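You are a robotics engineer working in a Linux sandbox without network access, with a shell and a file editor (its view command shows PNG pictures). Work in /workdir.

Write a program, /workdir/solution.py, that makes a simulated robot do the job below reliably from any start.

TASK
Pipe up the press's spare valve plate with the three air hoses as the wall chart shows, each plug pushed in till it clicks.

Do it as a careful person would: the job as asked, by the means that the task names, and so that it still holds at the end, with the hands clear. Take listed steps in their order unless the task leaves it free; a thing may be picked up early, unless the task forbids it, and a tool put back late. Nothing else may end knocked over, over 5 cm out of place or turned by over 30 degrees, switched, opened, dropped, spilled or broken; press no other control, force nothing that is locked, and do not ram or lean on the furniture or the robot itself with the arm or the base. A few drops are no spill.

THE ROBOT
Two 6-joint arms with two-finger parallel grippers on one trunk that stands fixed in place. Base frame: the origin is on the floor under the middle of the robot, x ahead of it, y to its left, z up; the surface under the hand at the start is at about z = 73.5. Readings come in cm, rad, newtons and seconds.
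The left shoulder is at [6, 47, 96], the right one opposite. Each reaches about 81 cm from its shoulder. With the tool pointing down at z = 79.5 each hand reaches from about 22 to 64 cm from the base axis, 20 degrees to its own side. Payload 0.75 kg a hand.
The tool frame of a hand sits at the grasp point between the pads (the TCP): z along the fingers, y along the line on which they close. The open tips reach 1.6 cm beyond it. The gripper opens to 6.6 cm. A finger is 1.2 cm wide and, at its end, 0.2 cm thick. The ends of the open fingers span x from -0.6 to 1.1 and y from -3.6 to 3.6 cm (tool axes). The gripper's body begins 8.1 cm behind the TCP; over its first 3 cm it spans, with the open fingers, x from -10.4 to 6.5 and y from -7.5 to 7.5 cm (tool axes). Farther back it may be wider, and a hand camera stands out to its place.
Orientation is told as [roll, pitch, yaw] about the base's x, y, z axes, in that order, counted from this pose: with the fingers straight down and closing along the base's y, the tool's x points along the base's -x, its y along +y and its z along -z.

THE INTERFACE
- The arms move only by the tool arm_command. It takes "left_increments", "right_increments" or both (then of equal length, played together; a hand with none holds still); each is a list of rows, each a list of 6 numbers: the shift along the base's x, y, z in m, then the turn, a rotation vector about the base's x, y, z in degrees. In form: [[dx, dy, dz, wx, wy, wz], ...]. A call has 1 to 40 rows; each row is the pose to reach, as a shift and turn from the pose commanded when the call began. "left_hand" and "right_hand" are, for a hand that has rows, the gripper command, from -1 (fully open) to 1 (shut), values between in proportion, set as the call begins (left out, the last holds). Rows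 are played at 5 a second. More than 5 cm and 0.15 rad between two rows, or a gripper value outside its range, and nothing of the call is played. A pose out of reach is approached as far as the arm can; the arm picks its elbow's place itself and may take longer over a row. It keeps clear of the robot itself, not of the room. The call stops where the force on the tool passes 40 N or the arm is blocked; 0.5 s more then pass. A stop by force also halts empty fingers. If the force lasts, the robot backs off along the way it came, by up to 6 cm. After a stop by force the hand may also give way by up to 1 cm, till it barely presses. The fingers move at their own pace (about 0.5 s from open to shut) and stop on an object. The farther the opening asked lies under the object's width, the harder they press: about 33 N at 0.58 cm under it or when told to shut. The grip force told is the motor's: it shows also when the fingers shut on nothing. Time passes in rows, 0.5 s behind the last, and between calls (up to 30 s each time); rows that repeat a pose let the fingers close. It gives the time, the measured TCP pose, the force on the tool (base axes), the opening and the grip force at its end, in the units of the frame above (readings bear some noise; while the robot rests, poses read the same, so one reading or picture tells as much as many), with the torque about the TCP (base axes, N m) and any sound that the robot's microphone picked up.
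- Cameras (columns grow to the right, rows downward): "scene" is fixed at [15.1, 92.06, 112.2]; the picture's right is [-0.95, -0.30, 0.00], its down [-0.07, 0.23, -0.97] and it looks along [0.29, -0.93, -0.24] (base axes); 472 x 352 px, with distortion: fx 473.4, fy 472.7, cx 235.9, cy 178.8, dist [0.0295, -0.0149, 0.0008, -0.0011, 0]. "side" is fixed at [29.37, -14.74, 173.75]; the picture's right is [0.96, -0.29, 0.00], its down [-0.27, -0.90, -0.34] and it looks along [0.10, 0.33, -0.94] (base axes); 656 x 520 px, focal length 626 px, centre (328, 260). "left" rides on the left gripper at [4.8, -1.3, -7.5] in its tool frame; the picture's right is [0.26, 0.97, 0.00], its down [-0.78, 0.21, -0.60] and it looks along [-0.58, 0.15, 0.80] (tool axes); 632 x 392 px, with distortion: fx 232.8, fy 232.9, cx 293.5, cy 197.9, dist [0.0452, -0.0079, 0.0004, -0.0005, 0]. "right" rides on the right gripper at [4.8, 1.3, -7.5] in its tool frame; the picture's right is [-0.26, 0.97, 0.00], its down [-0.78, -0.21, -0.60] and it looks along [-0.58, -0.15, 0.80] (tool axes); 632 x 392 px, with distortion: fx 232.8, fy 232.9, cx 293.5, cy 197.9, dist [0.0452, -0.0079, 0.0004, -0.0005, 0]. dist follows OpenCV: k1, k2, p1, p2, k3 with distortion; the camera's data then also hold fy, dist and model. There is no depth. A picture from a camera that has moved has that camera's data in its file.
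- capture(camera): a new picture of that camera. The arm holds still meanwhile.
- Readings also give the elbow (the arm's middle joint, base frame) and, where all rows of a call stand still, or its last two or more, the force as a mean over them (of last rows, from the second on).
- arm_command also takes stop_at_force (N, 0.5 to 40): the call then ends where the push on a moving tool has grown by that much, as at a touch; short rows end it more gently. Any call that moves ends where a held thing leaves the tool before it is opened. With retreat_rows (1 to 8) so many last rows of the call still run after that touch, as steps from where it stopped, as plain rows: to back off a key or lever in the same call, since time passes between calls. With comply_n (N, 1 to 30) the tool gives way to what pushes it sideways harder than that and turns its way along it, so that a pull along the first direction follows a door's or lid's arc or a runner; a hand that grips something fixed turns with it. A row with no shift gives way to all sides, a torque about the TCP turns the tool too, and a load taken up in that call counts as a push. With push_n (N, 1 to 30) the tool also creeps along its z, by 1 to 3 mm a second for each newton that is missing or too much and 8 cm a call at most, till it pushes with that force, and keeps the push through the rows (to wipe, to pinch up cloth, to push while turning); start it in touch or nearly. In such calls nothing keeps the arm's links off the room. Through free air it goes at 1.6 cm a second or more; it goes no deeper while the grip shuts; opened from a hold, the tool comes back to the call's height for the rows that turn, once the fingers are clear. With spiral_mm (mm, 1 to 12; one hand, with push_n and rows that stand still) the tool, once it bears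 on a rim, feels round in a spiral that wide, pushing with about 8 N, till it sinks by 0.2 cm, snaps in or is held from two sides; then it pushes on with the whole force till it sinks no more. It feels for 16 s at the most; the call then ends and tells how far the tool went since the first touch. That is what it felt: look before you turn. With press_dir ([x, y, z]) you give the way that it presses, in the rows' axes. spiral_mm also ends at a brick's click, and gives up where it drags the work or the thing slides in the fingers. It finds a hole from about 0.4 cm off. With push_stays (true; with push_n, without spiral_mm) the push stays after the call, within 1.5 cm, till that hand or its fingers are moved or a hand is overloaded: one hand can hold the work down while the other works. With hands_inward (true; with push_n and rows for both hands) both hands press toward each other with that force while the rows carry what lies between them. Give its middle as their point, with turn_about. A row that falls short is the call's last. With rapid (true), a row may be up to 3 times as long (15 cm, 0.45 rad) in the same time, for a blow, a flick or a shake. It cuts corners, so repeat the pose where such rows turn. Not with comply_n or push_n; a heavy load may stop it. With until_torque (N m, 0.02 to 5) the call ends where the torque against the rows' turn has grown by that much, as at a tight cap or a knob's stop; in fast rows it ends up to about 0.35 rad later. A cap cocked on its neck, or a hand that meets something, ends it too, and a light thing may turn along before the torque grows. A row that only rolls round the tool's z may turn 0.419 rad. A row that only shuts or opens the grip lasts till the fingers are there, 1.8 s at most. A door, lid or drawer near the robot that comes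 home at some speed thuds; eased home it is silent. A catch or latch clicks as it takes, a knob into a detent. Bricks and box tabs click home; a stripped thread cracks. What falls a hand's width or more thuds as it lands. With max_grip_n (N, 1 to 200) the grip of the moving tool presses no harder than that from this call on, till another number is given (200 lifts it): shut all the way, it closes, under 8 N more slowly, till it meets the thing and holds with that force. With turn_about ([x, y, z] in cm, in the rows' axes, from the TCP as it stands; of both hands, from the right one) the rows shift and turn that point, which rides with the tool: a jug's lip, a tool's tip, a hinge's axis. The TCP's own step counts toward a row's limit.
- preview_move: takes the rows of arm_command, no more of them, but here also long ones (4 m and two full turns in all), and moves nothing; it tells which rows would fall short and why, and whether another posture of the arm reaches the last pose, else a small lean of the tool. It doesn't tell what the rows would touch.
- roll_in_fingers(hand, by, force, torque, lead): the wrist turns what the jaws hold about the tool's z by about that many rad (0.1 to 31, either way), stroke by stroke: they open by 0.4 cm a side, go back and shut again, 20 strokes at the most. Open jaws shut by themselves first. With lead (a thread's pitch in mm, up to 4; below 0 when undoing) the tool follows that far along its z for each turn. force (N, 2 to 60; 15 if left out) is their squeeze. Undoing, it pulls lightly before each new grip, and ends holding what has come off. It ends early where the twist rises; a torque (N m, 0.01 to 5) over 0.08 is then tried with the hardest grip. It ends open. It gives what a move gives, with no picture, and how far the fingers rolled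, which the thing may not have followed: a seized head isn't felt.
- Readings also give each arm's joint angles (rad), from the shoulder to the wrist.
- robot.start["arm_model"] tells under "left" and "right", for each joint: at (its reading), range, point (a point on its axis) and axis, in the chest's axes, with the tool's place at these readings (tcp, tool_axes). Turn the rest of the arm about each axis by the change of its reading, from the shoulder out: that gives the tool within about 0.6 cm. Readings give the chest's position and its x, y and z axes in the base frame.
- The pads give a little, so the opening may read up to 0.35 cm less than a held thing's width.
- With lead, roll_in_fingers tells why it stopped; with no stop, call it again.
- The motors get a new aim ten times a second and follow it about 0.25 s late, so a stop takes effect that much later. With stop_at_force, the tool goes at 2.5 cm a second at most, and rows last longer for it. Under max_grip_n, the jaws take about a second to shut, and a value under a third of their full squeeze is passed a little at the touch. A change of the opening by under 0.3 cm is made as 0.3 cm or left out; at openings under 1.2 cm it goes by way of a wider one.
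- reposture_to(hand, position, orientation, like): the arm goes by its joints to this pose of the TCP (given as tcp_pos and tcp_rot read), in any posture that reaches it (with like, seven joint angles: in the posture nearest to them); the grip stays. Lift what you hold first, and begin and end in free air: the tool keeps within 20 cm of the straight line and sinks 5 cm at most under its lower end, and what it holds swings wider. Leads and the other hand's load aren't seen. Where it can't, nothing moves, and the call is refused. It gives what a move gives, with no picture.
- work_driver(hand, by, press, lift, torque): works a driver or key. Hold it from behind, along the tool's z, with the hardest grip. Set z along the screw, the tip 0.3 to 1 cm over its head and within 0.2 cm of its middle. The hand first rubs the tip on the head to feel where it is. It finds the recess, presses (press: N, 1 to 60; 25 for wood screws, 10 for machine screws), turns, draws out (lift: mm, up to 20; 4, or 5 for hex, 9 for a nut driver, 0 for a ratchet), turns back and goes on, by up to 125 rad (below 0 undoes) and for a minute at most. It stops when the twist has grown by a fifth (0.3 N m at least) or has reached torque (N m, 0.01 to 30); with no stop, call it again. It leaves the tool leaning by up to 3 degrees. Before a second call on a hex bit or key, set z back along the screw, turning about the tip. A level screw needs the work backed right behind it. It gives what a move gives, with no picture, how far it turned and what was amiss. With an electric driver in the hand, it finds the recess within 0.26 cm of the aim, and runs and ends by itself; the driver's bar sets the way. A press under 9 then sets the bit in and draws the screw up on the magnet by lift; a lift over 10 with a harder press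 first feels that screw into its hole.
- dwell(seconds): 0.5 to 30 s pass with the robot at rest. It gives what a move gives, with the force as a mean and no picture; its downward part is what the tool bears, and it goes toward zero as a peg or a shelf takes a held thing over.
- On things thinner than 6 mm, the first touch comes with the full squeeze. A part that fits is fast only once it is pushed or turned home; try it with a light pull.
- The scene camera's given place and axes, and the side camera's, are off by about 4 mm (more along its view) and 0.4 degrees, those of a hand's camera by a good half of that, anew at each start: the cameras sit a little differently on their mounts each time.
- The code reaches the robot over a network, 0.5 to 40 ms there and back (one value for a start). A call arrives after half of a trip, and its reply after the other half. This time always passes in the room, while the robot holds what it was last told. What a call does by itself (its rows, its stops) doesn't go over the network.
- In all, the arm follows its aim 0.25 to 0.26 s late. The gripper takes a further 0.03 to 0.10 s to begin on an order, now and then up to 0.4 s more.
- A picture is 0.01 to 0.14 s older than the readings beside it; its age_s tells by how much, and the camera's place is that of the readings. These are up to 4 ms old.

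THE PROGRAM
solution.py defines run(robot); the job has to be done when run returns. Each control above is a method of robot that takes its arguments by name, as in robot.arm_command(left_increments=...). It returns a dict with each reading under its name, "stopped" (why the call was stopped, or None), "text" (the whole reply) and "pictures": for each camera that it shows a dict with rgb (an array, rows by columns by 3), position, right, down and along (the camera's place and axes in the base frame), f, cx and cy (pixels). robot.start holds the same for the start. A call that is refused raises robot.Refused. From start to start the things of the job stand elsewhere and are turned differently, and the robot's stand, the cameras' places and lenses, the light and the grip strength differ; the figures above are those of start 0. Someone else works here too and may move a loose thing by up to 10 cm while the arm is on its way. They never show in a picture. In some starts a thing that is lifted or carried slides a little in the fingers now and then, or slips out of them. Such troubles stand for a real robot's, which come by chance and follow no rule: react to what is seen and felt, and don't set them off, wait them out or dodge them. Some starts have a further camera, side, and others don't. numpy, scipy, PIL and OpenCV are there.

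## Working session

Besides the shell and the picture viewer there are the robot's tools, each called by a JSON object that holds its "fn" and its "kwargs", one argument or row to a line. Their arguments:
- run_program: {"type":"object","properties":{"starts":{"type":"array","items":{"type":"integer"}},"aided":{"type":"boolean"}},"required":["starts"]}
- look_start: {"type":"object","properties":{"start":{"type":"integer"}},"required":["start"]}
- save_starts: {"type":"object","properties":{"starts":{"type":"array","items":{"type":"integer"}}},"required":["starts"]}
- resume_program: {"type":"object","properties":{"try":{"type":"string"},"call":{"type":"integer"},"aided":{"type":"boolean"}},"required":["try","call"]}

Start 0 reads:
time_s: 0.0
left_tcp_pos: [28.89, 20.57, 113.27]
left_tcp_rot: [0.007, 0.005, 0.0]
left_force: [0.2, -0.2, -1.3]
left_ft_torque: [-0.01, 0.02, 0.0]
left_width: 6.6
left_grip_force: 0.1
left_joint angles: [0.857, 0.003, 0.0, 1.325, 0.0, 1.824, 0.855]
left_elbow: [9.92, 42.4, 126.01]
right_tcp_pos: [28.64, -4.89, 107.46]
right_tcp_rot: [-0.009, 0.005, 0.004]
right_force: [0.5, 1.6, 0.6]
right_ft_torque: [-0.02, -0.01, 0.04]
right_width: 6.6
right_grip_force: 0.0
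right_joint angles: [1.077, 0.471, 0.0, 0.85, 0.002, 1.831, 1.075]
right_elbow: [14.99, -30.31, 120.01]
chest position: [0.01, -0.0, 96.01]
chest axes: [[1.0, 0.0004, 0.0], [-0.0004, 1.0, 0.0], [0.0, 0.0, 1.0]]
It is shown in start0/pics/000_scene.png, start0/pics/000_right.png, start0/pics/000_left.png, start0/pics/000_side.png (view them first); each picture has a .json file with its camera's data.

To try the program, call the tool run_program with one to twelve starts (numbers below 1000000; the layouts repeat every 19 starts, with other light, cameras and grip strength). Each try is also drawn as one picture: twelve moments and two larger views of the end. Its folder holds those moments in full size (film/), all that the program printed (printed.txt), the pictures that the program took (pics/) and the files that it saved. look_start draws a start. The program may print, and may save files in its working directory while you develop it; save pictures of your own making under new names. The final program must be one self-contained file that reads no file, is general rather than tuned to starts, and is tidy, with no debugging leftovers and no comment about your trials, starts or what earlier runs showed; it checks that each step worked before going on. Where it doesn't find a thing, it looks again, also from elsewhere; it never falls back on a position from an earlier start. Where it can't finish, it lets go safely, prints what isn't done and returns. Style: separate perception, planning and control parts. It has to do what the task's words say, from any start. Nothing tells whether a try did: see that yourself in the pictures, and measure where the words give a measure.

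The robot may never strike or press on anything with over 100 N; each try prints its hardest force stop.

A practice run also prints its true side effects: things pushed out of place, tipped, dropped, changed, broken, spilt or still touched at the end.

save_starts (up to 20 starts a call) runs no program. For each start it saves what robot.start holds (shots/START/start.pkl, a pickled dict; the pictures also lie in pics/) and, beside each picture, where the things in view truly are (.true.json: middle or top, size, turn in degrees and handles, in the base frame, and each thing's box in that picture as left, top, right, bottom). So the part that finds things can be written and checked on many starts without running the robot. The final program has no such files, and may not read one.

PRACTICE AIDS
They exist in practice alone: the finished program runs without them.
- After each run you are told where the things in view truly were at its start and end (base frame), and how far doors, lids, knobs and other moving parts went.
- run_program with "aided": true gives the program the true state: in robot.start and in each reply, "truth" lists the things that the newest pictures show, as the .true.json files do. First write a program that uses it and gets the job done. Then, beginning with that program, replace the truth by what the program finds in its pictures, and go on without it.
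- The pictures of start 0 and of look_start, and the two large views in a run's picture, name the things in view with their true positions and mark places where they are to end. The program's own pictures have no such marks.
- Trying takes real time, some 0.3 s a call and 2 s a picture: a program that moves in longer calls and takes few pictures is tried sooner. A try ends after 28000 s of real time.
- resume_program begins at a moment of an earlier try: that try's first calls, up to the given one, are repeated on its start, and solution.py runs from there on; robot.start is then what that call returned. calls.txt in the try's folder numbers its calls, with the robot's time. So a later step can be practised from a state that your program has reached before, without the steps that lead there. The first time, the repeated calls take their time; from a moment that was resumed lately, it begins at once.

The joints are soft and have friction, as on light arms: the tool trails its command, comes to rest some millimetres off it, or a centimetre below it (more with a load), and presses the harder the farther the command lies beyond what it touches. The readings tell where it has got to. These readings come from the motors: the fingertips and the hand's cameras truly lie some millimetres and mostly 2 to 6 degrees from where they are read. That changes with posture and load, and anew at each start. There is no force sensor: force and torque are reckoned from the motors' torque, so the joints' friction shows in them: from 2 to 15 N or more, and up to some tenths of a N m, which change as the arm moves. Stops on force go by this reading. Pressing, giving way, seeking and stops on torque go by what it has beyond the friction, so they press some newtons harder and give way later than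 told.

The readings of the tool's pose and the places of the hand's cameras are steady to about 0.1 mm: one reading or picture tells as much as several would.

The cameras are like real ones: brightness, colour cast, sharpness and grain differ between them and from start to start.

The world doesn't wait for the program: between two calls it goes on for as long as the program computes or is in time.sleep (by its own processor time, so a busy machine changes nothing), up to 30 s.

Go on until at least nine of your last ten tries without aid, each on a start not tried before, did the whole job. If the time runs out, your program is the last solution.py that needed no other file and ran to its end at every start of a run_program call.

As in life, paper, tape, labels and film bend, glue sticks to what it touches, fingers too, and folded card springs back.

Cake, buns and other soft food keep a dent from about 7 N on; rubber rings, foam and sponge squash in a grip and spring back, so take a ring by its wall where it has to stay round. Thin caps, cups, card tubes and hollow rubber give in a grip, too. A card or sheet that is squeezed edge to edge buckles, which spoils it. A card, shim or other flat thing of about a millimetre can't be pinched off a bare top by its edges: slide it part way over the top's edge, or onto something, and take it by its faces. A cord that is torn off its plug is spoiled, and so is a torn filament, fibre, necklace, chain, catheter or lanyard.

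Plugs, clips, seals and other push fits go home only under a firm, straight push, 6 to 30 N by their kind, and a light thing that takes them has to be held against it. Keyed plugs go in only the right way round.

```bash
cd /workdir; ls -laR . | head -50; cat start0/pics/*.json; nproc; free -g; python3 -c "import cv2, scipy, numpy; print(cv2.__version__, scipy.__version__, numpy.__version__)"; pip list 2>/dev/null
```

```text
.:
total 16
drwxr-xr-x  4 agent agent 4096 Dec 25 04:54 .
drwxr-xr-x 22 root  root  4096 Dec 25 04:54 ..
drwxr-xr-x  2 agent agent 4096 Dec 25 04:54 pics
drwxr-xr-x  3 agent agent 4096 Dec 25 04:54 start0

./pics:
total 8
drwxr-xr-x 2 agent agent 4096 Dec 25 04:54 .
drwxr-xr-x 4 agent agent 4096 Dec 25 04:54 ..

./start0:
total 12
drwxr-xr-x 3 agent agent 4096 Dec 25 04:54 .
drwxr-xr-x 4 agent agent 4096 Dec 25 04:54 ..
drwxr-xr-x 2 agent agent 4096 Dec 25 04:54 pics

./start0/pics:
total 1448
drwxr-xr-x 2 agent agent   4096 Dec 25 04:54 .
drwxr-xr-x 3 agent agent   4096 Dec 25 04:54 ..
-rw-r--r-- 1 agent agent    273 Jan  1  1970 000_left.json
-rw-r--r-- 1 agent agent 351359 Jan  1  1970 000_left.png
-rw-r--r-- 1 agent agent    275 Jan  1  1970 000_right.json
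-rw-r--r-- 1 agent agent 335621 Jan  1  1970 000_right.png
-rw-r--r-- 1 agent agent    273 Jan  1  1970 000_scene.json
-rw-r--r-- 1 agent agent 256737 Jan  1  1970 000_scene.png
-rw-r--r-- 1 agent agent    194 Jan  1  1970 000_side.json
-rw-r--r-- 1 agent agent 511825 Jan  1  1970 000_side.png
{"position": [24.12, 19.29, 120.74], "right": [-0.2558, 0.9667, 0.0085], "down": [0.7789, 0.201, 0.594], "along": [0.5725, 0.1585, -0.8044], "f": 232.8, "cx": 293.5, "cy": 197.9, "fy": 232.9, "dist": [0.0452, -0.0079, 0.0004, -0.0005, 0], "model": "radial", "age_s": 0.085}{"position": [23.72, -3.57, 114.95], "right": [0.253, 0.9674, -0.0099], "down": [0.7799, -0.198, 0.5938], "along": [0.5725, -0.1579, -0.8046], "f": 232.8, "cx": 293.5, "cy": 197.9, "fy": 232.9, "dist": [0.0452, -0.0079, 0.0004, -0.0005, 0], "model": "radial", "age_s": 0.083}{"position": [15.1, 92.06, 112.2], "right": [-0.9543, -0.2987, 0.0], "down": [-0.0722, 0.2307, -0.9703], "along": [0.2898, -0.926, -0.2417], "f": 473.4, "cx": 235.9, "cy": 178.8, "fy": 472.7, "dist": [0.0295, -0.0149, 0.0008, -0.0011, 0], "model": "radial", "age_s": 0.079}{"position": [29.37, -14.74, 173.75], "right": [0.9568, -0.2907, 0.0], "down": [-0.2729, -0.8981, -0.345], "along": [0.1003, 0.3301, -0.9386], "f": 626.0, "cx": 328.0, "cy": 260.0, "age_s": 0.1}2
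               total        used        free      shared  buff/cache   available
Mem:               3           0           3           0           0           3
Swap:              0           0           0
4.12.0 1.16.1 2.3.5
```

View /workdir/start0/pics/000_scene.png

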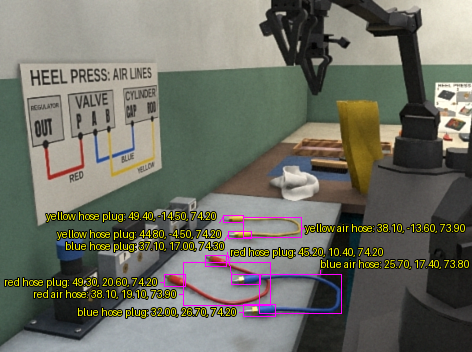

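View /workdir/start0/pics/000_right.png

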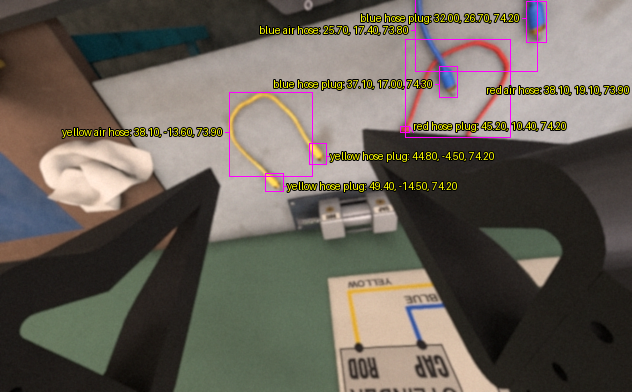

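View /workdir/start0/pics/000_left.png

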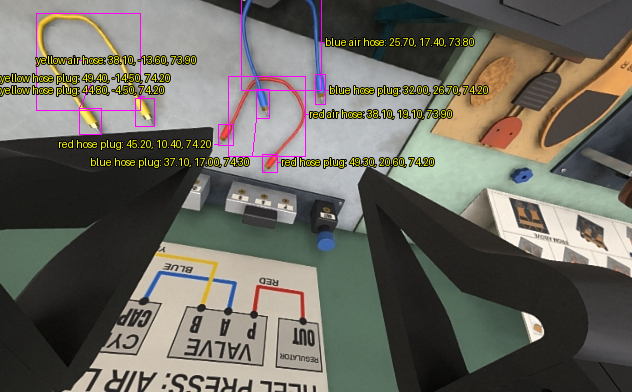

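View /workdir/start0/pics/000_side.png

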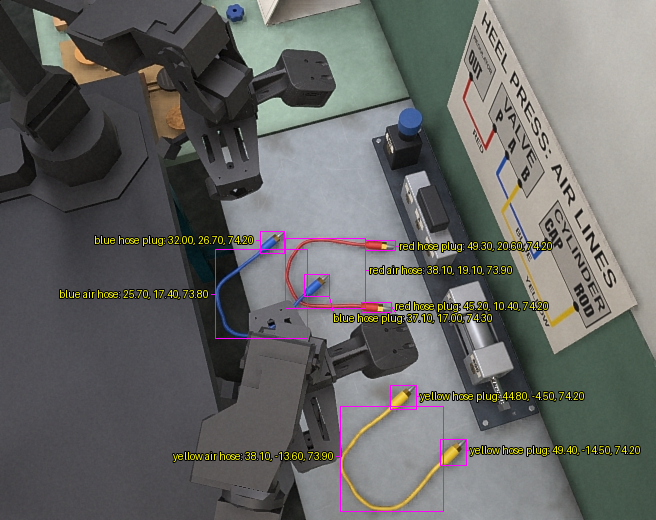

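{"fn": "save_starts", "kwargs": {
  "starts": [0,1,2,3,4,5,6,7,8,9,10,11,12,13,14,15,16,17,18]
}}

```text
shots/0: start.pkl, pics/000_scene.true.json, pics/000_right.true.json, pics/000_left.true.json, pics/000_side.true.json
shots/1: start.pkl, pics/000_scene.true.json, pics/000_right.true.json, pics/000_left.true.json, pics/000_side.true.json
shots/2: start.pkl, pics/000_scene.true.json, pics/000_right.true.json, pics/000_left.true.json, pics/000_side.true.json
shots/3: start.pkl, pics/000_scene.true.json, pics/000_right.true.json, pics/000_left.true.json, pics/000_side.true.json
shots/4: start.pkl, pics/000_scene.true.json, pics/000_right.true.json, pics/000_left.true.json, pics/000_side.true.json
shots/5: start.pkl, pics/000_scene.true.json, pics/000_right.true.json, pics/000_left.true.json, pics/000_side.true.json
shots/6: start.pkl, pics/000_scene.true.json, pics/000_right.true.json, pics/000_left.true.json, pics/000_side.true.json
shots/7: start.pkl, pics/000_scene.true.json, pics/000_right.true.json, pics/000_left.true.json, pics/000_side.true.json
shots/8: start.pkl, pics/000_scene.true.json, pics/000_right.true.json, pics/000_left.true.json, pics/000_side.true.json
shots/9: start.pkl, pics/000_scene.true.json, pics/000_right.true.json, pics/000_left.true.json, pics/000_side.true.json
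shots/10: start.pkl, pics/000_scene.true.json, pics/000_right.true.json, pics/000_left.true.json, pics/000_side.true.json
shots/11: start.pkl, pics/000_scene.true.json, pics/000_right.true.json, pics/000_left.true.json, pics/000_side.true.json
shots/12: start.pkl, pics/000_scene.true.json, pics/000_right.true.json, pics/000_left.true.json, pics/000_side.true.json
shots/13: start.pkl, pics/000_scene.true.json, pics/000_right.true.json, pics/000_left.true.json, pics/000_side.true.json
shots/14: start.pkl, pics/000_scene.true.json, pics/000_right.true.json, pics/000_left.true.json, pics/000_side.true.json
shots/15: start.pkl, pics/000_scene.true.json, pics/000_right.true.json, pics/000_left.true.json, pics/000_side.true.json
shots/16: start.pkl, pics/000_scene.true.json, pics/000_right.true.json, pics/000_left.true.json, pics/000_side.true.json
shots/17: start.pkl, pics/000_scene.true.json, pics/000_right.true.json, pics/000_left.true.json, pics/000_side.true.json
shots/18: start.pkl, pics/000_scene.true.json, pics/000_right.true.json, pics/000_left.true.json, pics/000_side.true.json
```

```bash
cd /workdir; ls -R shots/0; cat shots/0/pics/*.true.json; python3 -c "
import pickle
s=pickle.load(open('shots/0/start.pkl','rb'))
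for k,v in s.items():
    if k=='pictures':
        for c,p in v.items(): print(c,{kk:(vv if kk!='rgb' else vv.shape) for kk,vv in p.items()})
    else: print(k,':',v)
"
```

```text
shots/0:
pics
start.pkl

shots/0/pics:
000_left.json
000_left.png
000_left.true.json
000_right.json
000_right.png
000_right.true.json
000_scene.json
000_scene.png
000_scene.true.json
000_side.json
000_side.png
000_side.true.json
{"time_s": 0.0, "things": [{"name": "red air hose", "centre": [38.1, 19.1, 73.9], "corners": [[33.2, 15.5, 73.8], [43.0, 11.3, 74.2], [47.1, 21.5, 74.2], [36.4, 24.7, 73.8]], "top_z": 74.2, "box": [228, 76, 305, 156]}, {"name": "red hose plug", "centre": [49.3, 20.6, 74.2], "size": [1.5, 1.5, 5.0], "yaw": -112.0, "tilt": 90, "foot_top_z": [73.5, 75.0], "box": [262, 154, 277, 172]}, {"name": "red hose plug", "centre": [45.2, 10.4, 74.2], "size": [1.5, 1.5, 5.0], "yaw": -112.0, "tilt": 90, "foot_top_z": [73.5, 75.0], "box": [218, 124, 233, 145]}, {"name": "blue air hose", "centre": [25.7, 17.4, 73.8], "corners": [[20.6, 20.5, 73.4], [24.0, 11.9, 73.7], [35.0, 16.0, 74.4], [29.9, 25.7, 74.3]], "top_z": 74.4, "box": [241, -7, 321, 90]}, {"name": "blue hose plug", "centre": [32.0, 26.7, 74.2], "size": [1.5, 1.5, 5.0], "yaw": -64.0, "tilt": 90, "foot_top_z": [73.5, 75.0], "box": [315, 74, 325, 104]}, {"name": "blue hose plug", "centre": [37.1, 17.0, 74.3], "size": [1.5, 1.5, 5.0], "yaw": -62.0, "tilt": 87, "foot_top_z": [73.4, 75.2], "box": [256, 89, 269, 118]}, {"name": "yellow air hose", "centre": [38.1, -13.6, 73.9], "corners": [[32.7, -10.9, 73.8], [36.1, -18.9, 73.8], [47.3, -15.4, 74.2], [42.7, -5.4, 74.2]], "top_z": 74.2, "box": [36, 13, 140, 110]}, {"name": "yellow hose plug", "centre": [44.8, -4.5, 74.2], "size": [1.5, 1.5, 5.0], "yaw": -65.0, "tilt": 90, "foot_top_z":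 [73.5, 75.0], "box": [135, 98, 154, 126]}, {"name": "yellow hose plug", "centre": [49.4, -14.5, 74.2], "size": [1.5, 1.5, 5.0], "yaw": -65.0, "tilt": 90, "foot_top_z": [73.5, 75.0], "box": [79, 108, 101, 134]}]}{"time_s": 0.0, "things": [{"name": "red air hose", "centre": [38.1, 19.1, 73.9], "corners": [[33.2, 15.5, 73.8], [43.0, 11.3, 74.2], [47.1, 21.5, 74.2], [36.4, 24.7, 73.8]], "top_z": 74.2, "box": [405, 39, 510, 137]}, {"name": "red hose plug", "centre": [49.3, 20.6, 74.2], "size": [1.5, 1.5, 5.0], "yaw": -112.0, "tilt": 90, "foot_top_z": [73.5, 75.0]}, {"name": "red hose plug", "centre": [45.2, 10.4, 74.2], "size": [1.5, 1.5, 5.0], "yaw": -112.0, "tilt": 90, "foot_top_z": [73.5, 75.0], "box": [400, 126, 409, 132]}, {"name": "blue air hose", "centre": [25.7, 17.4, 73.8], "corners": [[20.6, 20.5, 73.4], [24.0, 11.9, 73.7], [35.0, 16.0, 74.4], [29.9, 25.7, 74.3]], "top_z": 74.4, "box": [415, -11, 537, 71]}, {"name": "blue hose plug", "centre": [32.0, 26.7, 74.2], "size": [1.5, 1.5, 5.0], "yaw": -64.0, "tilt": 90, "foot_top_z": [73.5, 75.0], "box": [526, 1, 546, 42]}, {"name": "blue hose plug", "centre": [37.1, 17.0, 74.3], "size": [1.5, 1.5, 5.0], "yaw": -62.0, "tilt": 87, "foot_top_z": [73.4, 75.2], "box": [439, 66, 457, 97]}, {"name": "yellow air hose", "centre": [38.1, -13.6, 73.9], "corners": [[32.7, -10.9, 73.8], [36.1, -18.9, 73.8], [47.3, -15.4, 74.2], [42.7, -5.4, 74.2]], "top_z": 74.2, "box": [229, 92, 312, 176]}, {"name": "yellow hose plug", "centre": [44.8, -4.5, 74.2], "size": [1.5, 1.5, 5.0], "yaw": -65.0, "tilt": 90, "foot_top_z": [73.5, 75.0], "box": [309, 143, 326, 164]}, {"name": "yellow hose plug", "centre": [49.4, -14.5, 74.2], "size": [1.5, 1.5, 5.0], "yaw": -65.0, "tilt": 90, "foot_top_z": [73.5, 75.0], "box": [265, 173, 283, 191]}]}{"time_s":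 0.0, "things": [{"name": "red air hose", "centre": [38.1, 19.1, 73.9], "corners": [[33.2, 15.5, 73.8], [43.0, 11.3, 74.2], [47.1, 21.5, 74.2], [36.4, 24.7, 73.8]], "top_z": 74.2, "box": [183, 262, 270, 305]}, {"name": "red hose plug", "centre": [49.3, 20.6, 74.2], "size": [1.5, 1.5, 5.0], "yaw": -112.0, "tilt": 90, "foot_top_z": [73.5, 75.0], "box": [164, 274, 185, 286]}, {"name": "red hose plug", "centre": [45.2, 10.4, 74.2], "size": [1.5, 1.5, 5.0], "yaw": -112.0, "tilt": 90, "foot_top_z": [73.5, 75.0], "box": [205, 255, 226, 266]}, {"name": "blue air hose", "centre": [25.7, 17.4, 73.8], "corners": [[20.6, 20.5, 73.4], [24.0, 11.9, 73.7], [35.0, 16.0, 74.4], [29.9, 25.7, 74.3]], "top_z": 74.4, "box": [259, 274, 341, 313]}, {"name": "blue hose plug", "centre": [32.0, 26.7, 74.2], "size": [1.5, 1.5, 5.0], "yaw": -64.0, "tilt": 90, "foot_top_z": [73.5, 75.0], "box": [243, 304, 275, 316]}, {"name": "blue hose plug", "centre": [37.1, 17.0, 74.3], "size": [1.5, 1.5, 5.0], "yaw": -62.0, "tilt": 87, "foot_top_z": [73.4, 75.2], "box": [231, 274, 260, 284]}, {"name": "yellow air hose", "centre": [38.1, -13.6, 73.9], "corners": [[32.7, -10.9, 73.8], [36.1, -18.9, 73.8], [47.3, -15.4, 74.2], [42.7, -5.4, 74.2]], "top_z": 74.2, "box": [243, 217, 301, 237]}, {"name": "yellow hose plug", "centre": [44.8, -4.5, 74.2], "size": [1.5, 1.5, 5.0], "yaw": -65.0, "tilt": 90, "foot_top_z": [73.5, 75.0], "box": [228, 231, 251, 238]}, {"name": "yellow hose plug", "centre": [49.4, -14.5, 74.2], "size": [1.5, 1.5, 5.0], "yaw": -65.0, "tilt": 90, "foot_top_z": [73.5, 75.0], "box": [223, 215, 243, 222]}]}{"time_s": 0.0, "things": [{"name": "red air hose", "centre": [38.1, 19.1, 73.9], "corners": [[33.2, 15.5, 73.8], [43.0, 11.3, 74.2], [47.1, 21.5, 74.2], [36.4, 24.7, 73.8]], "top_z": 74.2, "box":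 [285, 238, 365, 308]}, {"name": "red hose plug", "centre": [49.3, 20.6, 74.2], "size": [1.5, 1.5, 5.0], "yaw": -112.0, "tilt": 90, "foot_top_z": [73.5, 75.0], "box": [365, 240, 395, 250]}, {"name": "red hose plug", "centre": [45.2, 10.4, 74.2], "size": [1.5, 1.5, 5.0], "yaw": -112.0, "tilt": 90, "foot_top_z": [73.5, 75.0], "box": [361, 302, 391, 312]}, {"name": "blue air hose", "centre": [25.7, 17.4, 73.8], "corners": [[20.6, 20.5, 73.4], [24.0, 11.9, 73.7], [35.0, 16.0, 74.4], [29.9, 25.7, 74.3]], "top_z": 74.4, "box": [215, 249, 307, 338]}, {"name": "blue hose plug", "centre": [32.0, 26.7, 74.2], "size": [1.5, 1.5, 5.0], "yaw": -64.0, "tilt": 90, "foot_top_z": [73.5, 75.0], "box": [260, 231, 284, 253]}, {"name": "blue hose plug", "centre": [37.1, 17.0, 74.3], "size": [1.5, 1.5, 5.0], "yaw": -62.0, "tilt": 87, "foot_top_z": [73.4, 75.2], "box": [304, 274, 329, 296]}, {"name": "yellow air hose", "centre": [38.1, -13.6, 73.9], "corners": [[32.7, -10.9, 73.8], [36.1, -18.9, 73.8], [47.3, -15.4, 74.2], [42.7, -5.4, 74.2]], "top_z": 74.2, "box": [340, 406, 443, 511]}, {"name": "yellow hose plug", "centre": [44.8, -4.5, 74.2], "size": [1.5, 1.5, 5.0], "yaw": -65.0, "tilt": 90, "foot_top_z": [73.5, 75.0], "box": [390, 385, 416, 409]}, {"name": "yellow hose plug", "centre": [49.4, -14.5, 74.2], "size": [1.5, 1.5, 5.0], "yaw": -65.0, "tilt": 90, "foot_top_z": [73.5, 75.0], "box": [440, 439, 466, 465]}]}stopped : None
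text : time_s: 0.0
left_tcp_pos: [28.89, 20.57, 113.27]
left_tcp_rot: [0.007, 0.005, 0.0]
left_force: [0.2, -0.2, -1.3]
left_ft_torque: [-0.01, 0.02, 0.0]
left_width: 6.6
left_grip_force: 0.1
left_joint angles: [0.857, 0.003, 0.0, 1.325, 0.0, 1.824, 0.855]
left_elbow: [9.92, 42.4, 126.01]
right_tcp_pos: [28.64, -4.89, 107.46]
right_tcp_rot: [-0.009, 0.005, 0.004]
right_force: [0.5, 1.6, 0.6]
right_ft_torque: [-0.02, -0.01, 0.04]
right_width: 6.6
right_grip_force: 0.0
right_joint angles: [1.077, 0.471, 0.0, 0.85, 0.002, 1.831, 1.075]
right_elbow: [14.99, -30.31, 120.01]
chest position: [0.01, -0.0, 96.01]
chest axes: [[1.0, 0.0004, 0.0], [-0.0004, 1.0, 0.0], [0.0, 0.0, 1.0]]
time_s : 0.0
left_tcp_pos : [28.89, 20.57, 113.27]
left_tcp_rot : [0.007, 0.005, 0.0]
left_force : [0.2, -0.2, -1.3]
left_ft_torque : [-0.01, 0.02, 0.0]
left_width : 6.6
left_grip_force : 0.1
left_joint angles : [0.857, 0.003, 0.0, 1.325, 0.0, 1.824, 0.855]
left_elbow : [9.92, 42.4, 126.01]
right_tcp_pos : [28.64, -4.89, 107.46]
right_tcp_rot : [-0.009, 0.005, 0.004]
right_force : [0.5, 1.6, 0.6]
right_ft_torque : [-0.02, -0.01, 0.04]
right_width : 6.6
right_grip_force : 0.0
right_joint angles : [1.077, 0.471, 0.0, 0.85, 0.002, 1.831, 1.075]
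right_elbow : [14.99, -30.31, 120.01]
chest position : [0.01, -0.0, 96.01]
chest axes : [[1.0, 0.0004, 0.0], [-0.0004, 1.0, 0.0], [0.0, 0.0, 1.0]]
scene {'position': array([ 15.1 ,  92.06, 112.2 ]), 'right': array([-0.9543, -0.2987,  0.    ]), 'down': array([-0.0722,  0.2307, -0.9703]), 'along': array([ 0.2898, -0.926 , -0.2417]), 'f': 473.4, 'cx': 235.9, 'cy': 178.8, 'fy': 472.7, 'dist': array([ 0.0295, -0.0149,  0.0008, -0.0011,  0.    ]), 'model': 'radial', 'age_s': 0.079, 'rgb': (352, 472, 3)}
right {'position': array([ 23.72,  -3.57, 114.95]), 'right': array([ 0.253 ,  0.9674, -0.0099]), 'down': array([ 0.7799, -0.198 ,  0.5938]), 'along': array([ 0.5725, -0.1579, -0.8046]), 'f': 232.8, 'cx': 293.5, 'cy': 197.9, 'fy': 232.9, 'dist': array([ 0.0452, -0.0079,  0.0004, -0.0005,  0.    ]), 'model': 'radial', 'age_s': 0.083, 'rgb': (392, 632, 3)}
left {'position': array([ 24.12,  19.29, 120.74]), 'right': array([-0.2558,  0.9667,  0.0085]), 'down': array([0.7789, 0.201 , 0.594 ]), 'along': array([ 0.5725,  0.1585, -0.8044]), 'f': 232.8, 'cx': 293.5, 'cy': 197.9, 'fy': 232.9, 'dist': array([ 0.0452, -0.0079,  0.0004, -0.0005,  0.    ]), 'model': 'radial', 'age_s': 0.085, 'rgb': (392, 632, 3)}
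side {'position': array([ 29.37, -14.74, 173.75]), 'right': array([ 0.9568, -0.2907,  0.    ]), 'down': array([-0.2729, -0.8981, -0.345 ]), 'along': array([ 0.1003,  0.3301, -0.9386]), 'f': 626.0, 'cx': 328.0, 'cy': 260.0, 'age_s': 0.1, 'rgb': (520, 656, 3)}
arm_model : {'left': {'at': [0.85731, 0.00279, 0.0, 1.32418, -0.00017, 1.82369, 0.85591], 'range': [[-3.05433, 3.05433], [-1.81514, 1.22173], [0.0, 0.0], [0.03491, 3.10669], [-3.05433, 3.05433], [-1.8326, 2.19911], [-3.05433, 3.05433]], 'point': [[6.0, 47.0, -4.8], [6.0, 47.0, 0.0], [6.0, 47.0, 0.0], [9.95, 42.43, 29.98], [22.66, 27.76, 34.81], [29.01, 20.42, 37.23], [28.95, 20.5, 26.75]], 'axis': [[0.0, 0.0, -1.0], [0.756, 0.6545, 0.0], [0.0, 0.0, 0.0], [0.756, 0.6545, 0.0], [-0.6352, 0.7337, -0.2414], [0.756, 0.6546, 0.0002], [0.0058, -0.0069, 1.0]], 'slides': [False, False, False, False, False, False, False], 'tcp': [28.9, 20.56, 17.25], 'tool_axes': [[-1.0, 0.0005, 0.005], [0.0006, 1.0, 0.0069], [-0.005, 0.0069, -1.0]]}, 'right': {'at': [1.07722, 0.47106, 0.0, 0.85067, 0.00175, 1.83068, 1.07442], 'range': [[-3.05433, 3.05433], [-1.81514, 1.22173], [0.0, 0.0], [0.03491, 3.10669], [-3.05433, 3.05433], [-1.8326, 2.19911], [-3.05433, 3.05433]], 'point': [[6.0, -47.0, -4.81], [6.0, -47.0, 0.0], [6.0, -47.0, 0.0], [14.97, -30.34, 24.03], [24.15, -13.27, 28.96], [28.74, -4.73, 31.42], [28.67, -4.83, 20.95]], 'axis': [[0.0, 0.0, 1.0], [-0.8806, 0.4738, 0.0], [0.0, 0.0, 0.0], [-0.8806, 0.4738, 0.0], [0.4592, 0.8535, 0.2465], [-0.8808, 0.4734, 0.0017], [-0.0067, -0.0088, -0.9999]], 'slides': [False, False, False, False, False, False, False], 'tcp': [28.62, -4.91, 11.45], 'tool_axes': [[-1.0, -0.0023, 0.0059], [-0.0024, 1.0, -0.0088], [-0.0059, -0.0088, -0.9999]]}}
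```

```bash
cd /workdir; mkdir -p dev v; cat > dev/mont.py <<'E'
import pickle,cv2,numpy as np
def load(i): return pickle.load(open(f'/workdir/shots/{i}/start.pkl','rb'))
for cam in ['scene','side','left','right']:
    ims=[]
    for i in range(19):
        s=load(i)
        if cam not in s['pictures']: print(i,'no',cam); continue
        im=s['pictures'][cam]['rgb'][:,:,::-1].copy()
        cv2.putText(im,str(i),(5,25),0,0.9,(0,255,255),2)
        ims.append(im)
    print(cam,set(im.shape for im in ims))
    H=max(im.shape[0] for im in ims);W=max(im.shape[1] for im in ims)
    ims=[cv2.copyMakeBorder(im,0,H-im.shape[0],0,W-im.shape[1],0) for im in ims]
    n=9 if cam=='scene' else 6
    c=3 if cam=='scene' else 3
    for k in range(0,len(ims),n):
        g=ims[k:k+n]
        while len(g)%c: g.append(np.zeros_like(ims[0]))
        cv2.imwrite(f'/workdir/v/m_{cam}_{k//n}.png',np.vstack([np.hstack(g[j:j+c]) for j in range(0,len(g),c)]))
for i in range(19):
    s=load(i)
    print(i,s['left_tcp_pos'],s['right_tcp_pos'],s['chest position'],s['arm_model']['left']['point'][1],s['arm_model']['right']['point'][1])
    for c,p in s['pictures'].items(): print('   ',c,p['position'],p['along'],p['f'],p['cx'],p['cy'],p['rgb'].shape,p.get('dist'))
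E
python3 dev/mont.py
```

```text
scene {(352, 472, 3)}
side {(520, 656, 3)}
left {(392, 632, 3)}
right {(392, 632, 3)}
0 [28.89, 20.57, 113.27] [28.64, -4.89, 107.46] [0.01, -0.0, 96.01] [6.0, 47.0, 0.0] [6.0, -47.0, 0.0]
    scene [ 15.1   92.06 112.2 ] [ 0.2898 -0.926  -0.2417] 473.4 235.9 178.8 (352, 472, 3) [ 0.0295 -0.0149  0.0008 -0.0011  0.    ]
    right [ 23.72  -3.57 114.95] [ 0.5725 -0.1579 -0.8046] 232.8 293.5 197.9 (392, 632, 3) [ 0.0452 -0.0079  0.0004 -0.0005  0.    ]
    left [ 24.12  19.29 120.74] [ 0.5725  0.1585 -0.8044] 232.8 293.5 197.9 (392, 632, 3) [ 0.0452 -0.0079  0.0004 -0.0005  0.    ]
    side [ 29.37 -14.74 173.75] [ 0.1003  0.3301 -0.9386] 626.0 328.0 260.0 (520, 656, 3) None
1 [41.68, 33.52, 103.53] [34.72, -6.88, 100.33] [0.01, -0.0, 96.01] [6.0, 47.0, 0.0] [6.0, -47.0, 0.0]
    scene [  4.79 -63.08 122.96] [ 0.4374  0.8286 -0.3493] 448.3 235.9 178.8 (352, 472, 3) [ 0.0295 -0.0149  0.0008 -0.0011  0.    ]
    right [ 30.24  -5.6  107.82] [ 0.571  -0.1596 -0.8054] 232.8 293.5 197.9 (392, 632, 3) [ 0.0452 -0.0079  0.0004 -0.0005  0.    ]
    left [ 37.06  32.2  111.04] [ 0.5709  0.1564 -0.8059] 232.8 293.5 197.9 (392, 632, 3) [ 0.0452 -0.0079  0.0004 -0.0005  0.    ]
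    side [ 13.64  77.08 137.67] [ 0.3208 -0.7239 -0.6108] 714.3 328.0 260.0 (520, 656, 3) None
2 [33.92, 24.48, 108.75] [28.85, -3.13, 105.86] [0.0, -0.02, 96.0] [6.0, 47.0, 0.0] [6.0, -47.0, 0.0]
    scene [  6.16  88.09 125.55] [ 0.395  -0.8109 -0.4317] 408.3 235.9 178.8 (352, 472, 3) [ 0.0295 -0.0149  0.0008 -0.0011  0.    ]
    right [ 23.99  -1.8  113.34] [ 0.5708 -0.1624 -0.8049] 232.8 293.5 197.9 (392, 632, 3) [ 0.0452 -0.0079  0.0004 -0.0005  0.    ]
    left [ 29.18  23.2  116.27] [ 0.5691  0.1571 -0.8071] 232.8 293.5 197.9 (392, 632, 3) [ 0.0452 -0.0079  0.0004 -0.0005  0.    ]
    side [ 41.3   46.22 208.87] [-0.0489 -0.2439 -0.9686] 714.3 328.0 260.0 (520, 656, 3) None
3 [36.39, 35.03, 109.17] [28.99, -0.82, 105.79] [-0.01, 0.01, 95.99] [6.0, 47.0, 0.0] [6.0, -47.0, 0.0]
    scene [ -0.6   92.59 109.22] [ 0.5172 -0.8326 -0.1982] 473.4 235.9 178.8 (352, 472, 3) [ 0.0295 -0.0149  0.0008 -0.0011  0.    ]
    right [ 24.44   0.38 113.26] [ 0.5715 -0.1611 -0.8046] 232.8 293.5 197.9 (392, 632, 3) [ 0.0452 -0.0079  0.0004 -0.0005  0.    ]
    left [ 31.71  33.67 116.69] [ 0.5685  0.1564 -0.8077] 232.8 293.5 197.9 (392, 632, 3) [ 0.0452 -0.0079  0.0004 -0.0005  0.    ]
    side [ 20.86 -46.93 143.85] [ 0.2284  0.7431 -0.6289] 652.0 328.0 260.0 (520, 656, 3) None
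4 [28.64, 20.86, 113.14] [34.3, -8.71, 103.38] [0.01, -0.02, 96.01] [6.0, 47.0, 0.0] [6.0, -47.0, 0.0]
    scene [-23.04 -45.85 126.24] [ 0.6697  0.6131 -0.4191] 470.8 235.9 178.8 (352, 472, 3) [ 0.0295 -0.0149  0.0008 -0.0011  0.    ]
    right [ 29.67  -7.21 110.87] [ 0.5722 -0.1603 -0.8043] 232.8 293.5 197.9 (392, 632, 3) [ 0.0452 -0.0079  0.0004 -0.0005  0.    ]
    left [ 23.99  19.55 120.67] [ 0.5717  0.1586 -0.805 ] 232.8 293.5 197.9 (392, 632, 3) [ 0.0452 -0.0079  0.0004 -0.0005  0.    ]
    side [  4.49  16.49 210.6 ] [ 0.2566 -0.0406 -0.9657] 714.3 328.0 260.0 (520, 656, 3) None
5 [34.98, 23.0, 107.24] [34.14, -9.29, 100.32] [0.0, -0.01, 96.0] [6.0, 47.0, 0.0] [6.0, -47.0, 0.0]
    scene [  0.8   80.4  119.69] [ 0.4338 -0.8345 -0.3399] 455.3 235.9 178.8 (352, 472, 3) [ 0.0295 -0.0149  0.0008 -0.0011  0.    ]
    right [ 29.62  -8.01 107.85] [ 0.569  -0.1625 -0.8061] 232.8 293.5 197.9 (392, 632, 3) [ 0.0452 -0.0079  0.0004 -0.0005  0.    ]
    left [ 30.34  21.62 114.74] [ 0.5693  0.1574 -0.8069] 232.8 293.5 197.9 (392, 632, 3) [ 0.0452 -0.0079  0.0004 -0.0005  0.    ]
    side [ 16.65   0.52 175.43] [ 0.2483  0.1006 -0.9634] 498.0 328.0 260.0 (520, 656, 3) None
6 [35.12, 22.67, 102.62] [33.33, -11.97, 100.49] [-0.01, 0.0, 96.0] [6.0, 47.0, 0.0] [6.0, -47.0, 0.0]
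    scene [ 23.92  87.17 114.  ] [ 0.1342 -0.9451 -0.2979] 425.0 235.9 178.8 (352, 472, 3) [ 0.0295 -0.0149  0.0008 -0.0011  0.    ]
    right [ 28.71 -10.82 107.98] [ 0.5724 -0.1577 -0.8046] 232.8 293.5 197.9 (392, 632, 3) [ 0.0452 -0.0079  0.0004 -0.0005  0.    ]
    left [ 30.39  21.35 110.11] [ 0.5707  0.1558 -0.8062] 232.8 293.5 197.9 (392, 632, 3) [ 0.0452 -0.0079  0.0004 -0.0005  0.    ]
    side [-18.33 -54.67 116.38] [ 0.5818  0.738  -0.3419] 714.3 328.0 260.0 (520, 656, 3) None
7 [29.37, 19.85, 112.26] [34.07, -9.57, 100.34] [0.0, -0.0, 96.01] [6.0, 47.0, 0.0] [6.0, -47.0, 0.0]
    scene [ 15.85  90.27 112.39] [ 0.1794 -0.9563 -0.2307] 473.4 235.9 178.8 (352, 472, 3) [ 0.0295 -0.0149  0.0008 -0.0011  0.    ]
    right [ 29.53  -8.17 107.86] [ 0.5728 -0.1629 -0.8033] 232.8 293.5 197.9 (392, 632, 3) [ 0.0452 -0.0079  0.0004 -0.0005  0.    ]
    left [ 24.68  18.54 119.78] [ 0.5722  0.1572 -0.8049] 232.8 293.5 197.9 (392, 632, 3) [ 0.0452 -0.0079  0.0004 -0.0005  0.    ]
    side [-16.39 -45.4  141.38] [ 0.5084  0.6494 -0.5655] 687.8 328.0 260.0 (520, 656, 3) None
8 [31.34, 27.7, 110.98] [35.1, -4.55, 100.3] [-0.0, 0.0, 96.01] [6.0, 47.0, 0.0] [6.0, -47.0, 0.0]
    scene [ -3.42  84.13 124.05] [ 0.4247 -0.8172 -0.3897] 449.2 235.9 178.8 (352, 472, 3) [ 0.0295 -0.0149  0.0008 -0.0011  0.    ]
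    right [ 30.29  -3.1  107.78] [ 0.5718 -0.16   -0.8046] 232.8 293.5 197.9 (392, 632, 3) [ 0.0452 -0.0079  0.0004 -0.0005  0.    ]
    left [ 26.63  26.44 118.47] [ 0.572   0.1556 -0.8054] 232.8 293.5 197.9 (392, 632, 3) [ 0.0452 -0.0079  0.0004 -0.0005  0.    ]
    side [ 24.52   6.26 177.7 ] [ 0.1131  0.075  -0.9907] 485.5 328.0 260.0 (520, 656, 3) None
9 [29.89, 19.11, 110.67] [28.62, -4.65, 106.62] [-0.01, 0.02, 95.99] [6.0, 47.0, 0.0] [6.0, -47.0, 0.0]
    scene [ 16.26  92.1  117.73] [ 0.2605 -0.9086 -0.3266] 445.3 235.9 178.8 (352, 472, 3) [ 0.0295 -0.0149  0.0008 -0.0011  0.    ]
    right [ 24.04  -3.14 114.13] [ 0.5709 -0.1609 -0.8051] 232.8 293.5 197.9 (392, 632, 3) [ 0.0452 -0.0079  0.0004 -0.0005  0.    ]
    left [ 25.2   17.82 118.15] [ 0.5731  0.1574 -0.8042] 232.8 293.5 197.9 (392, 632, 3) [ 0.0452 -0.0079  0.0004 -0.0005  0.    ]
    side [ 29.3   26.82 177.15] [ 0.1392 -0.1993 -0.97  ] 625.6 328.0 260.0 (520, 656, 3) None
10 [28.5, 21.15, 112.72] [34.32, -8.62, 100.31] [-0.0, -0.01, 95.99] [6.0, 47.0, 0.0] [6.0, -47.0, 0.0]
    scene [ 14.56  88.6  123.54] [ 0.2931 -0.866  -0.4052] 421.5 235.9 178.8 (352, 472, 3) [ 0.0295 -0.0149  0.0008 -0.0011  0.    ]
    right [ 29.77  -7.16 107.81] [ 0.5697 -0.1608 -0.8059] 232.8 293.5 197.9 (392, 632, 3) [ 0.0452 -0.0079  0.0004 -0.0005  0.    ]
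    left [ 23.82  19.8  120.19] [ 0.5724  0.1607 -0.8041] 232.8 293.5 197.9 (392, 632, 3) [ 0.0452 -0.0079  0.0004 -0.0005  0.    ]
    side [  7.95   0.47 171.73] [ 0.3368  0.1786 -0.9245] 503.5 328.0 260.0 (520, 656, 3) None
11 [29.59, 19.54, 112.81] [27.83, -8.14, 105.32] [-0.0, 0.0, 96.01] [6.0, 47.0, 0.0] [6.0, -47.0, 0.0]
    scene [ 21.66 -71.15 117.74] [ 0.1578  0.9424 -0.295 ] 428.9 235.9 178.8 (352, 472, 3) [ 0.0295 -0.0149  0.0008 -0.0011  0.    ]
    right [ 23.03  -6.62 112.81] [ 0.5722 -0.1628 -0.8038] 232.8 293.5 197.9 (392, 632, 3) [ 0.0452 -0.0079  0.0004 -0.0005  0.    ]
    left [ 24.88  18.27 120.31] [ 0.5729  0.1576 -0.8043] 232.8 293.5 197.9 (392, 632, 3) [ 0.0452 -0.0079  0.0004 -0.0005  0.    ]
    side [ 10.7   86.98 117.73] [ 0.3494 -0.8777 -0.3279] 666.9 328.0 260.0 (520, 656, 3) None
12 [33.45, 25.07, 106.52] [28.74, -3.95, 105.31] [-0.01, 0.01, 96.01] [6.0, 47.0, 0.0] [6.0, -47.0, 0.0]
    scene [ 11.27  93.09 113.53] [ 0.2762 -0.9161 -0.2907] 429.4 235.9 178.8 (352, 472, 3) [ 0.0295 -0.0149  0.0008 -0.0011  0.    ]
    right [ 23.78  -2.66 112.78] [ 0.5726 -0.1609 -0.8039] 232.8 293.5 197.9 (392, 632, 3) [ 0.0452 -0.0079  0.0004 -0.0005  0.    ]
    left [ 28.69  23.81 114.04] [ 0.5706  0.1573 -0.806 ] 232.8 293.5 197.9 (392, 632, 3) [ 0.0452 -0.0079  0.0004 -0.0005  0.    ]
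    side [  3.09  -9.85 207.32] [ 0.2593  0.1881 -0.9473] 714.3 328.0 260.0 (520, 656, 3) None
13 [33.01, 25.66, 110.27] [28.99, -0.41, 104.32] [0.01, -0.01, 95.99] [6.0, 47.0, 0.0] [6.0, -47.0, 0.0]
    scene [  7.3  -62.91 117.33] [ 0.3479  0.8824 -0.3167] 444.8 235.9 178.8 (352, 472, 3) [ 0.0295 -0.0149  0.0008 -0.0011  0.    ]
    right [ 24.18   0.79 111.83] [ 0.5713 -0.1612 -0.8048] 232.8 293.5 197.9 (392, 632, 3) [ 0.0452 -0.0079  0.0004 -0.0005  0.    ]
    left [ 28.28  24.35 117.77] [ 0.5694  0.1551 -0.8073] 232.8 293.5 197.9 (392, 632, 3) [ 0.0452 -0.0079  0.0004 -0.0005  0.    ]
    side [  4.35  82.59 134.16] [ 0.3905 -0.7579 -0.5226] 618.4 328.0 260.0 (520, 656, 3) None
14 [33.75, 10.74, 100.38] [30.4, -18.23, 107.02] [-0.01, -0.0, 96.01] [6.0, 47.0, 0.0] [6.0, -47.0, 0.0]
    scene [ 19.13  66.39 149.12] [ 0.1903 -0.7193 -0.6681] 473.4 235.9 178.8 (352, 472, 3) [ 0.0295 -0.0149  0.0008 -0.0011  0.    ]
    right [ 25.5  -16.87 114.52] [ 0.5711 -0.1606 -0.8049] 232.8 293.5 197.9 (392, 632, 3) [ 0.0452 -0.0079  0.0004 -0.0005  0.    ]
    left [ 29.     9.44 107.89] [ 0.5721  0.1604 -0.8043] 232.8 293.5 197.9 (392, 632, 3) [ 0.0452 -0.0079  0.0004 -0.0005  0.    ]
    side [ 44.02  -3.28 212.57] [-0.0574  0.0405 -0.9975] 714.3 328.0 260.0 (520, 656, 3) None
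15 [33.15, 25.51, 110.28] [34.07, -9.58, 100.38] [0.02, 0.0, 96.0] [6.0, 47.0, 0.0] [6.0, -47.0, 0.0]
    scene [ 20.1   80.92 136.09] [ 0.1719 -0.8162 -0.5516] 420.0 235.9 178.8 (352, 472, 3) [ 0.0295 -0.0149  0.0008 -0.0011  0.    ]
    right [ 29.23  -8.47 107.88] [ 0.5694 -0.1595 -0.8065] 232.8 293.5 197.9 (392, 632, 3) [ 0.0452 -0.0079  0.0004 -0.0005  0.    ]
    left [ 28.39  24.15 117.77] [ 0.57    0.158  -0.8063] 232.8 293.5 197.9 (392, 632, 3) [ 0.0452 -0.0079  0.0004 -0.0005  0.    ]
    side [ 16.22   1.49 176.54] [ 0.19    0.0992 -0.9768] 489.4 328.0 260.0 (520, 656, 3) None
16 [26.08, 12.79, 109.81] [34.38, -8.56, 103.12] [-0.01, -0.0, 96.0] [6.0, 47.0, 0.0] [6.0, -47.0, 0.0]
    scene [ 14.57 -67.43 120.96] [ 0.3143  0.8721 -0.3752] 422.8 235.9 178.8 (352, 472, 3) [ 0.0295 -0.0149  0.0008 -0.0011  0.    ]
    right [ 29.75  -7.1  110.64] [ 0.5719 -0.1624 -0.804 ] 232.8 293.5 197.9 (392, 632, 3) [ 0.0452 -0.0079  0.0004 -0.0005  0.    ]
    left [ 21.39  11.49 117.27] [ 0.573   0.1575 -0.8043] 232.8 293.5 197.9 (392, 632, 3) [ 0.0452 -0.0079  0.0004 -0.0005  0.    ]
    side [ 20.56  77.1  140.71] [ 0.2221 -0.7661 -0.6031] 625.7 328.0 260.0 (520, 656, 3) None
17 [36.68, 28.24, 104.82] [34.98, -5.4, 103.49] [0.02, -0.0, 96.0] [6.0, 47.0, 0.0] [6.0, -47.0, 0.0]
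    scene [ 18.82  89.17 127.12] [ 0.2414 -0.8801 -0.4089] 473.4 235.9 178.8 (352, 472, 3) [ 0.0295 -0.0149  0.0008 -0.0011  0.    ]
    right [ 30.22  -3.87 111.01] [ 0.5702 -0.1591 -0.806 ] 232.8 293.5 197.9 (392, 632, 3) [ 0.0452 -0.0079  0.0004 -0.0005  0.    ]
    left [ 31.99  26.98 112.34] [ 0.5694  0.1569 -0.807 ] 232.8 293.5 197.9 (392, 632, 3) [ 0.0452 -0.0079  0.0004 -0.0005  0.    ]
    side [ 22.32   2.28 176.23] [ 0.1944  0.1172 -0.9739] 488.7 328.0 260.0 (520, 656, 3) None
18 [26.43, 11.88, 108.63] [33.16, -12.52, 100.49] [-0.01, -0.01, 95.99] [6.0, 47.0, 0.0] [6.0, -47.0, 0.0]
    scene [ 10.12 -66.2  120.34] [ 0.4123  0.8449 -0.3407] 467.4 235.9 178.8 (352, 472, 3) [ 0.0295 -0.0149  0.0008 -0.0011  0.    ]
    right [ 28.41 -10.99 107.96] [ 0.5718 -0.1601 -0.8046] 232.8 293.5 197.9 (392, 632, 3) [ 0.0452 -0.0079  0.0004 -0.0005  0.    ]
    left [ 21.72  10.59 116.14] [ 0.5712  0.1583 -0.8054] 232.8 293.5 197.9 (392, 632, 3) [ 0.0452 -0.0079  0.0004 -0.0005  0.    ]
    side [ 27.57  72.11 149.  ] [ 0.1488 -0.732  -0.6648] 676.0 328.0 260.0 (520, 656, 3) None
```

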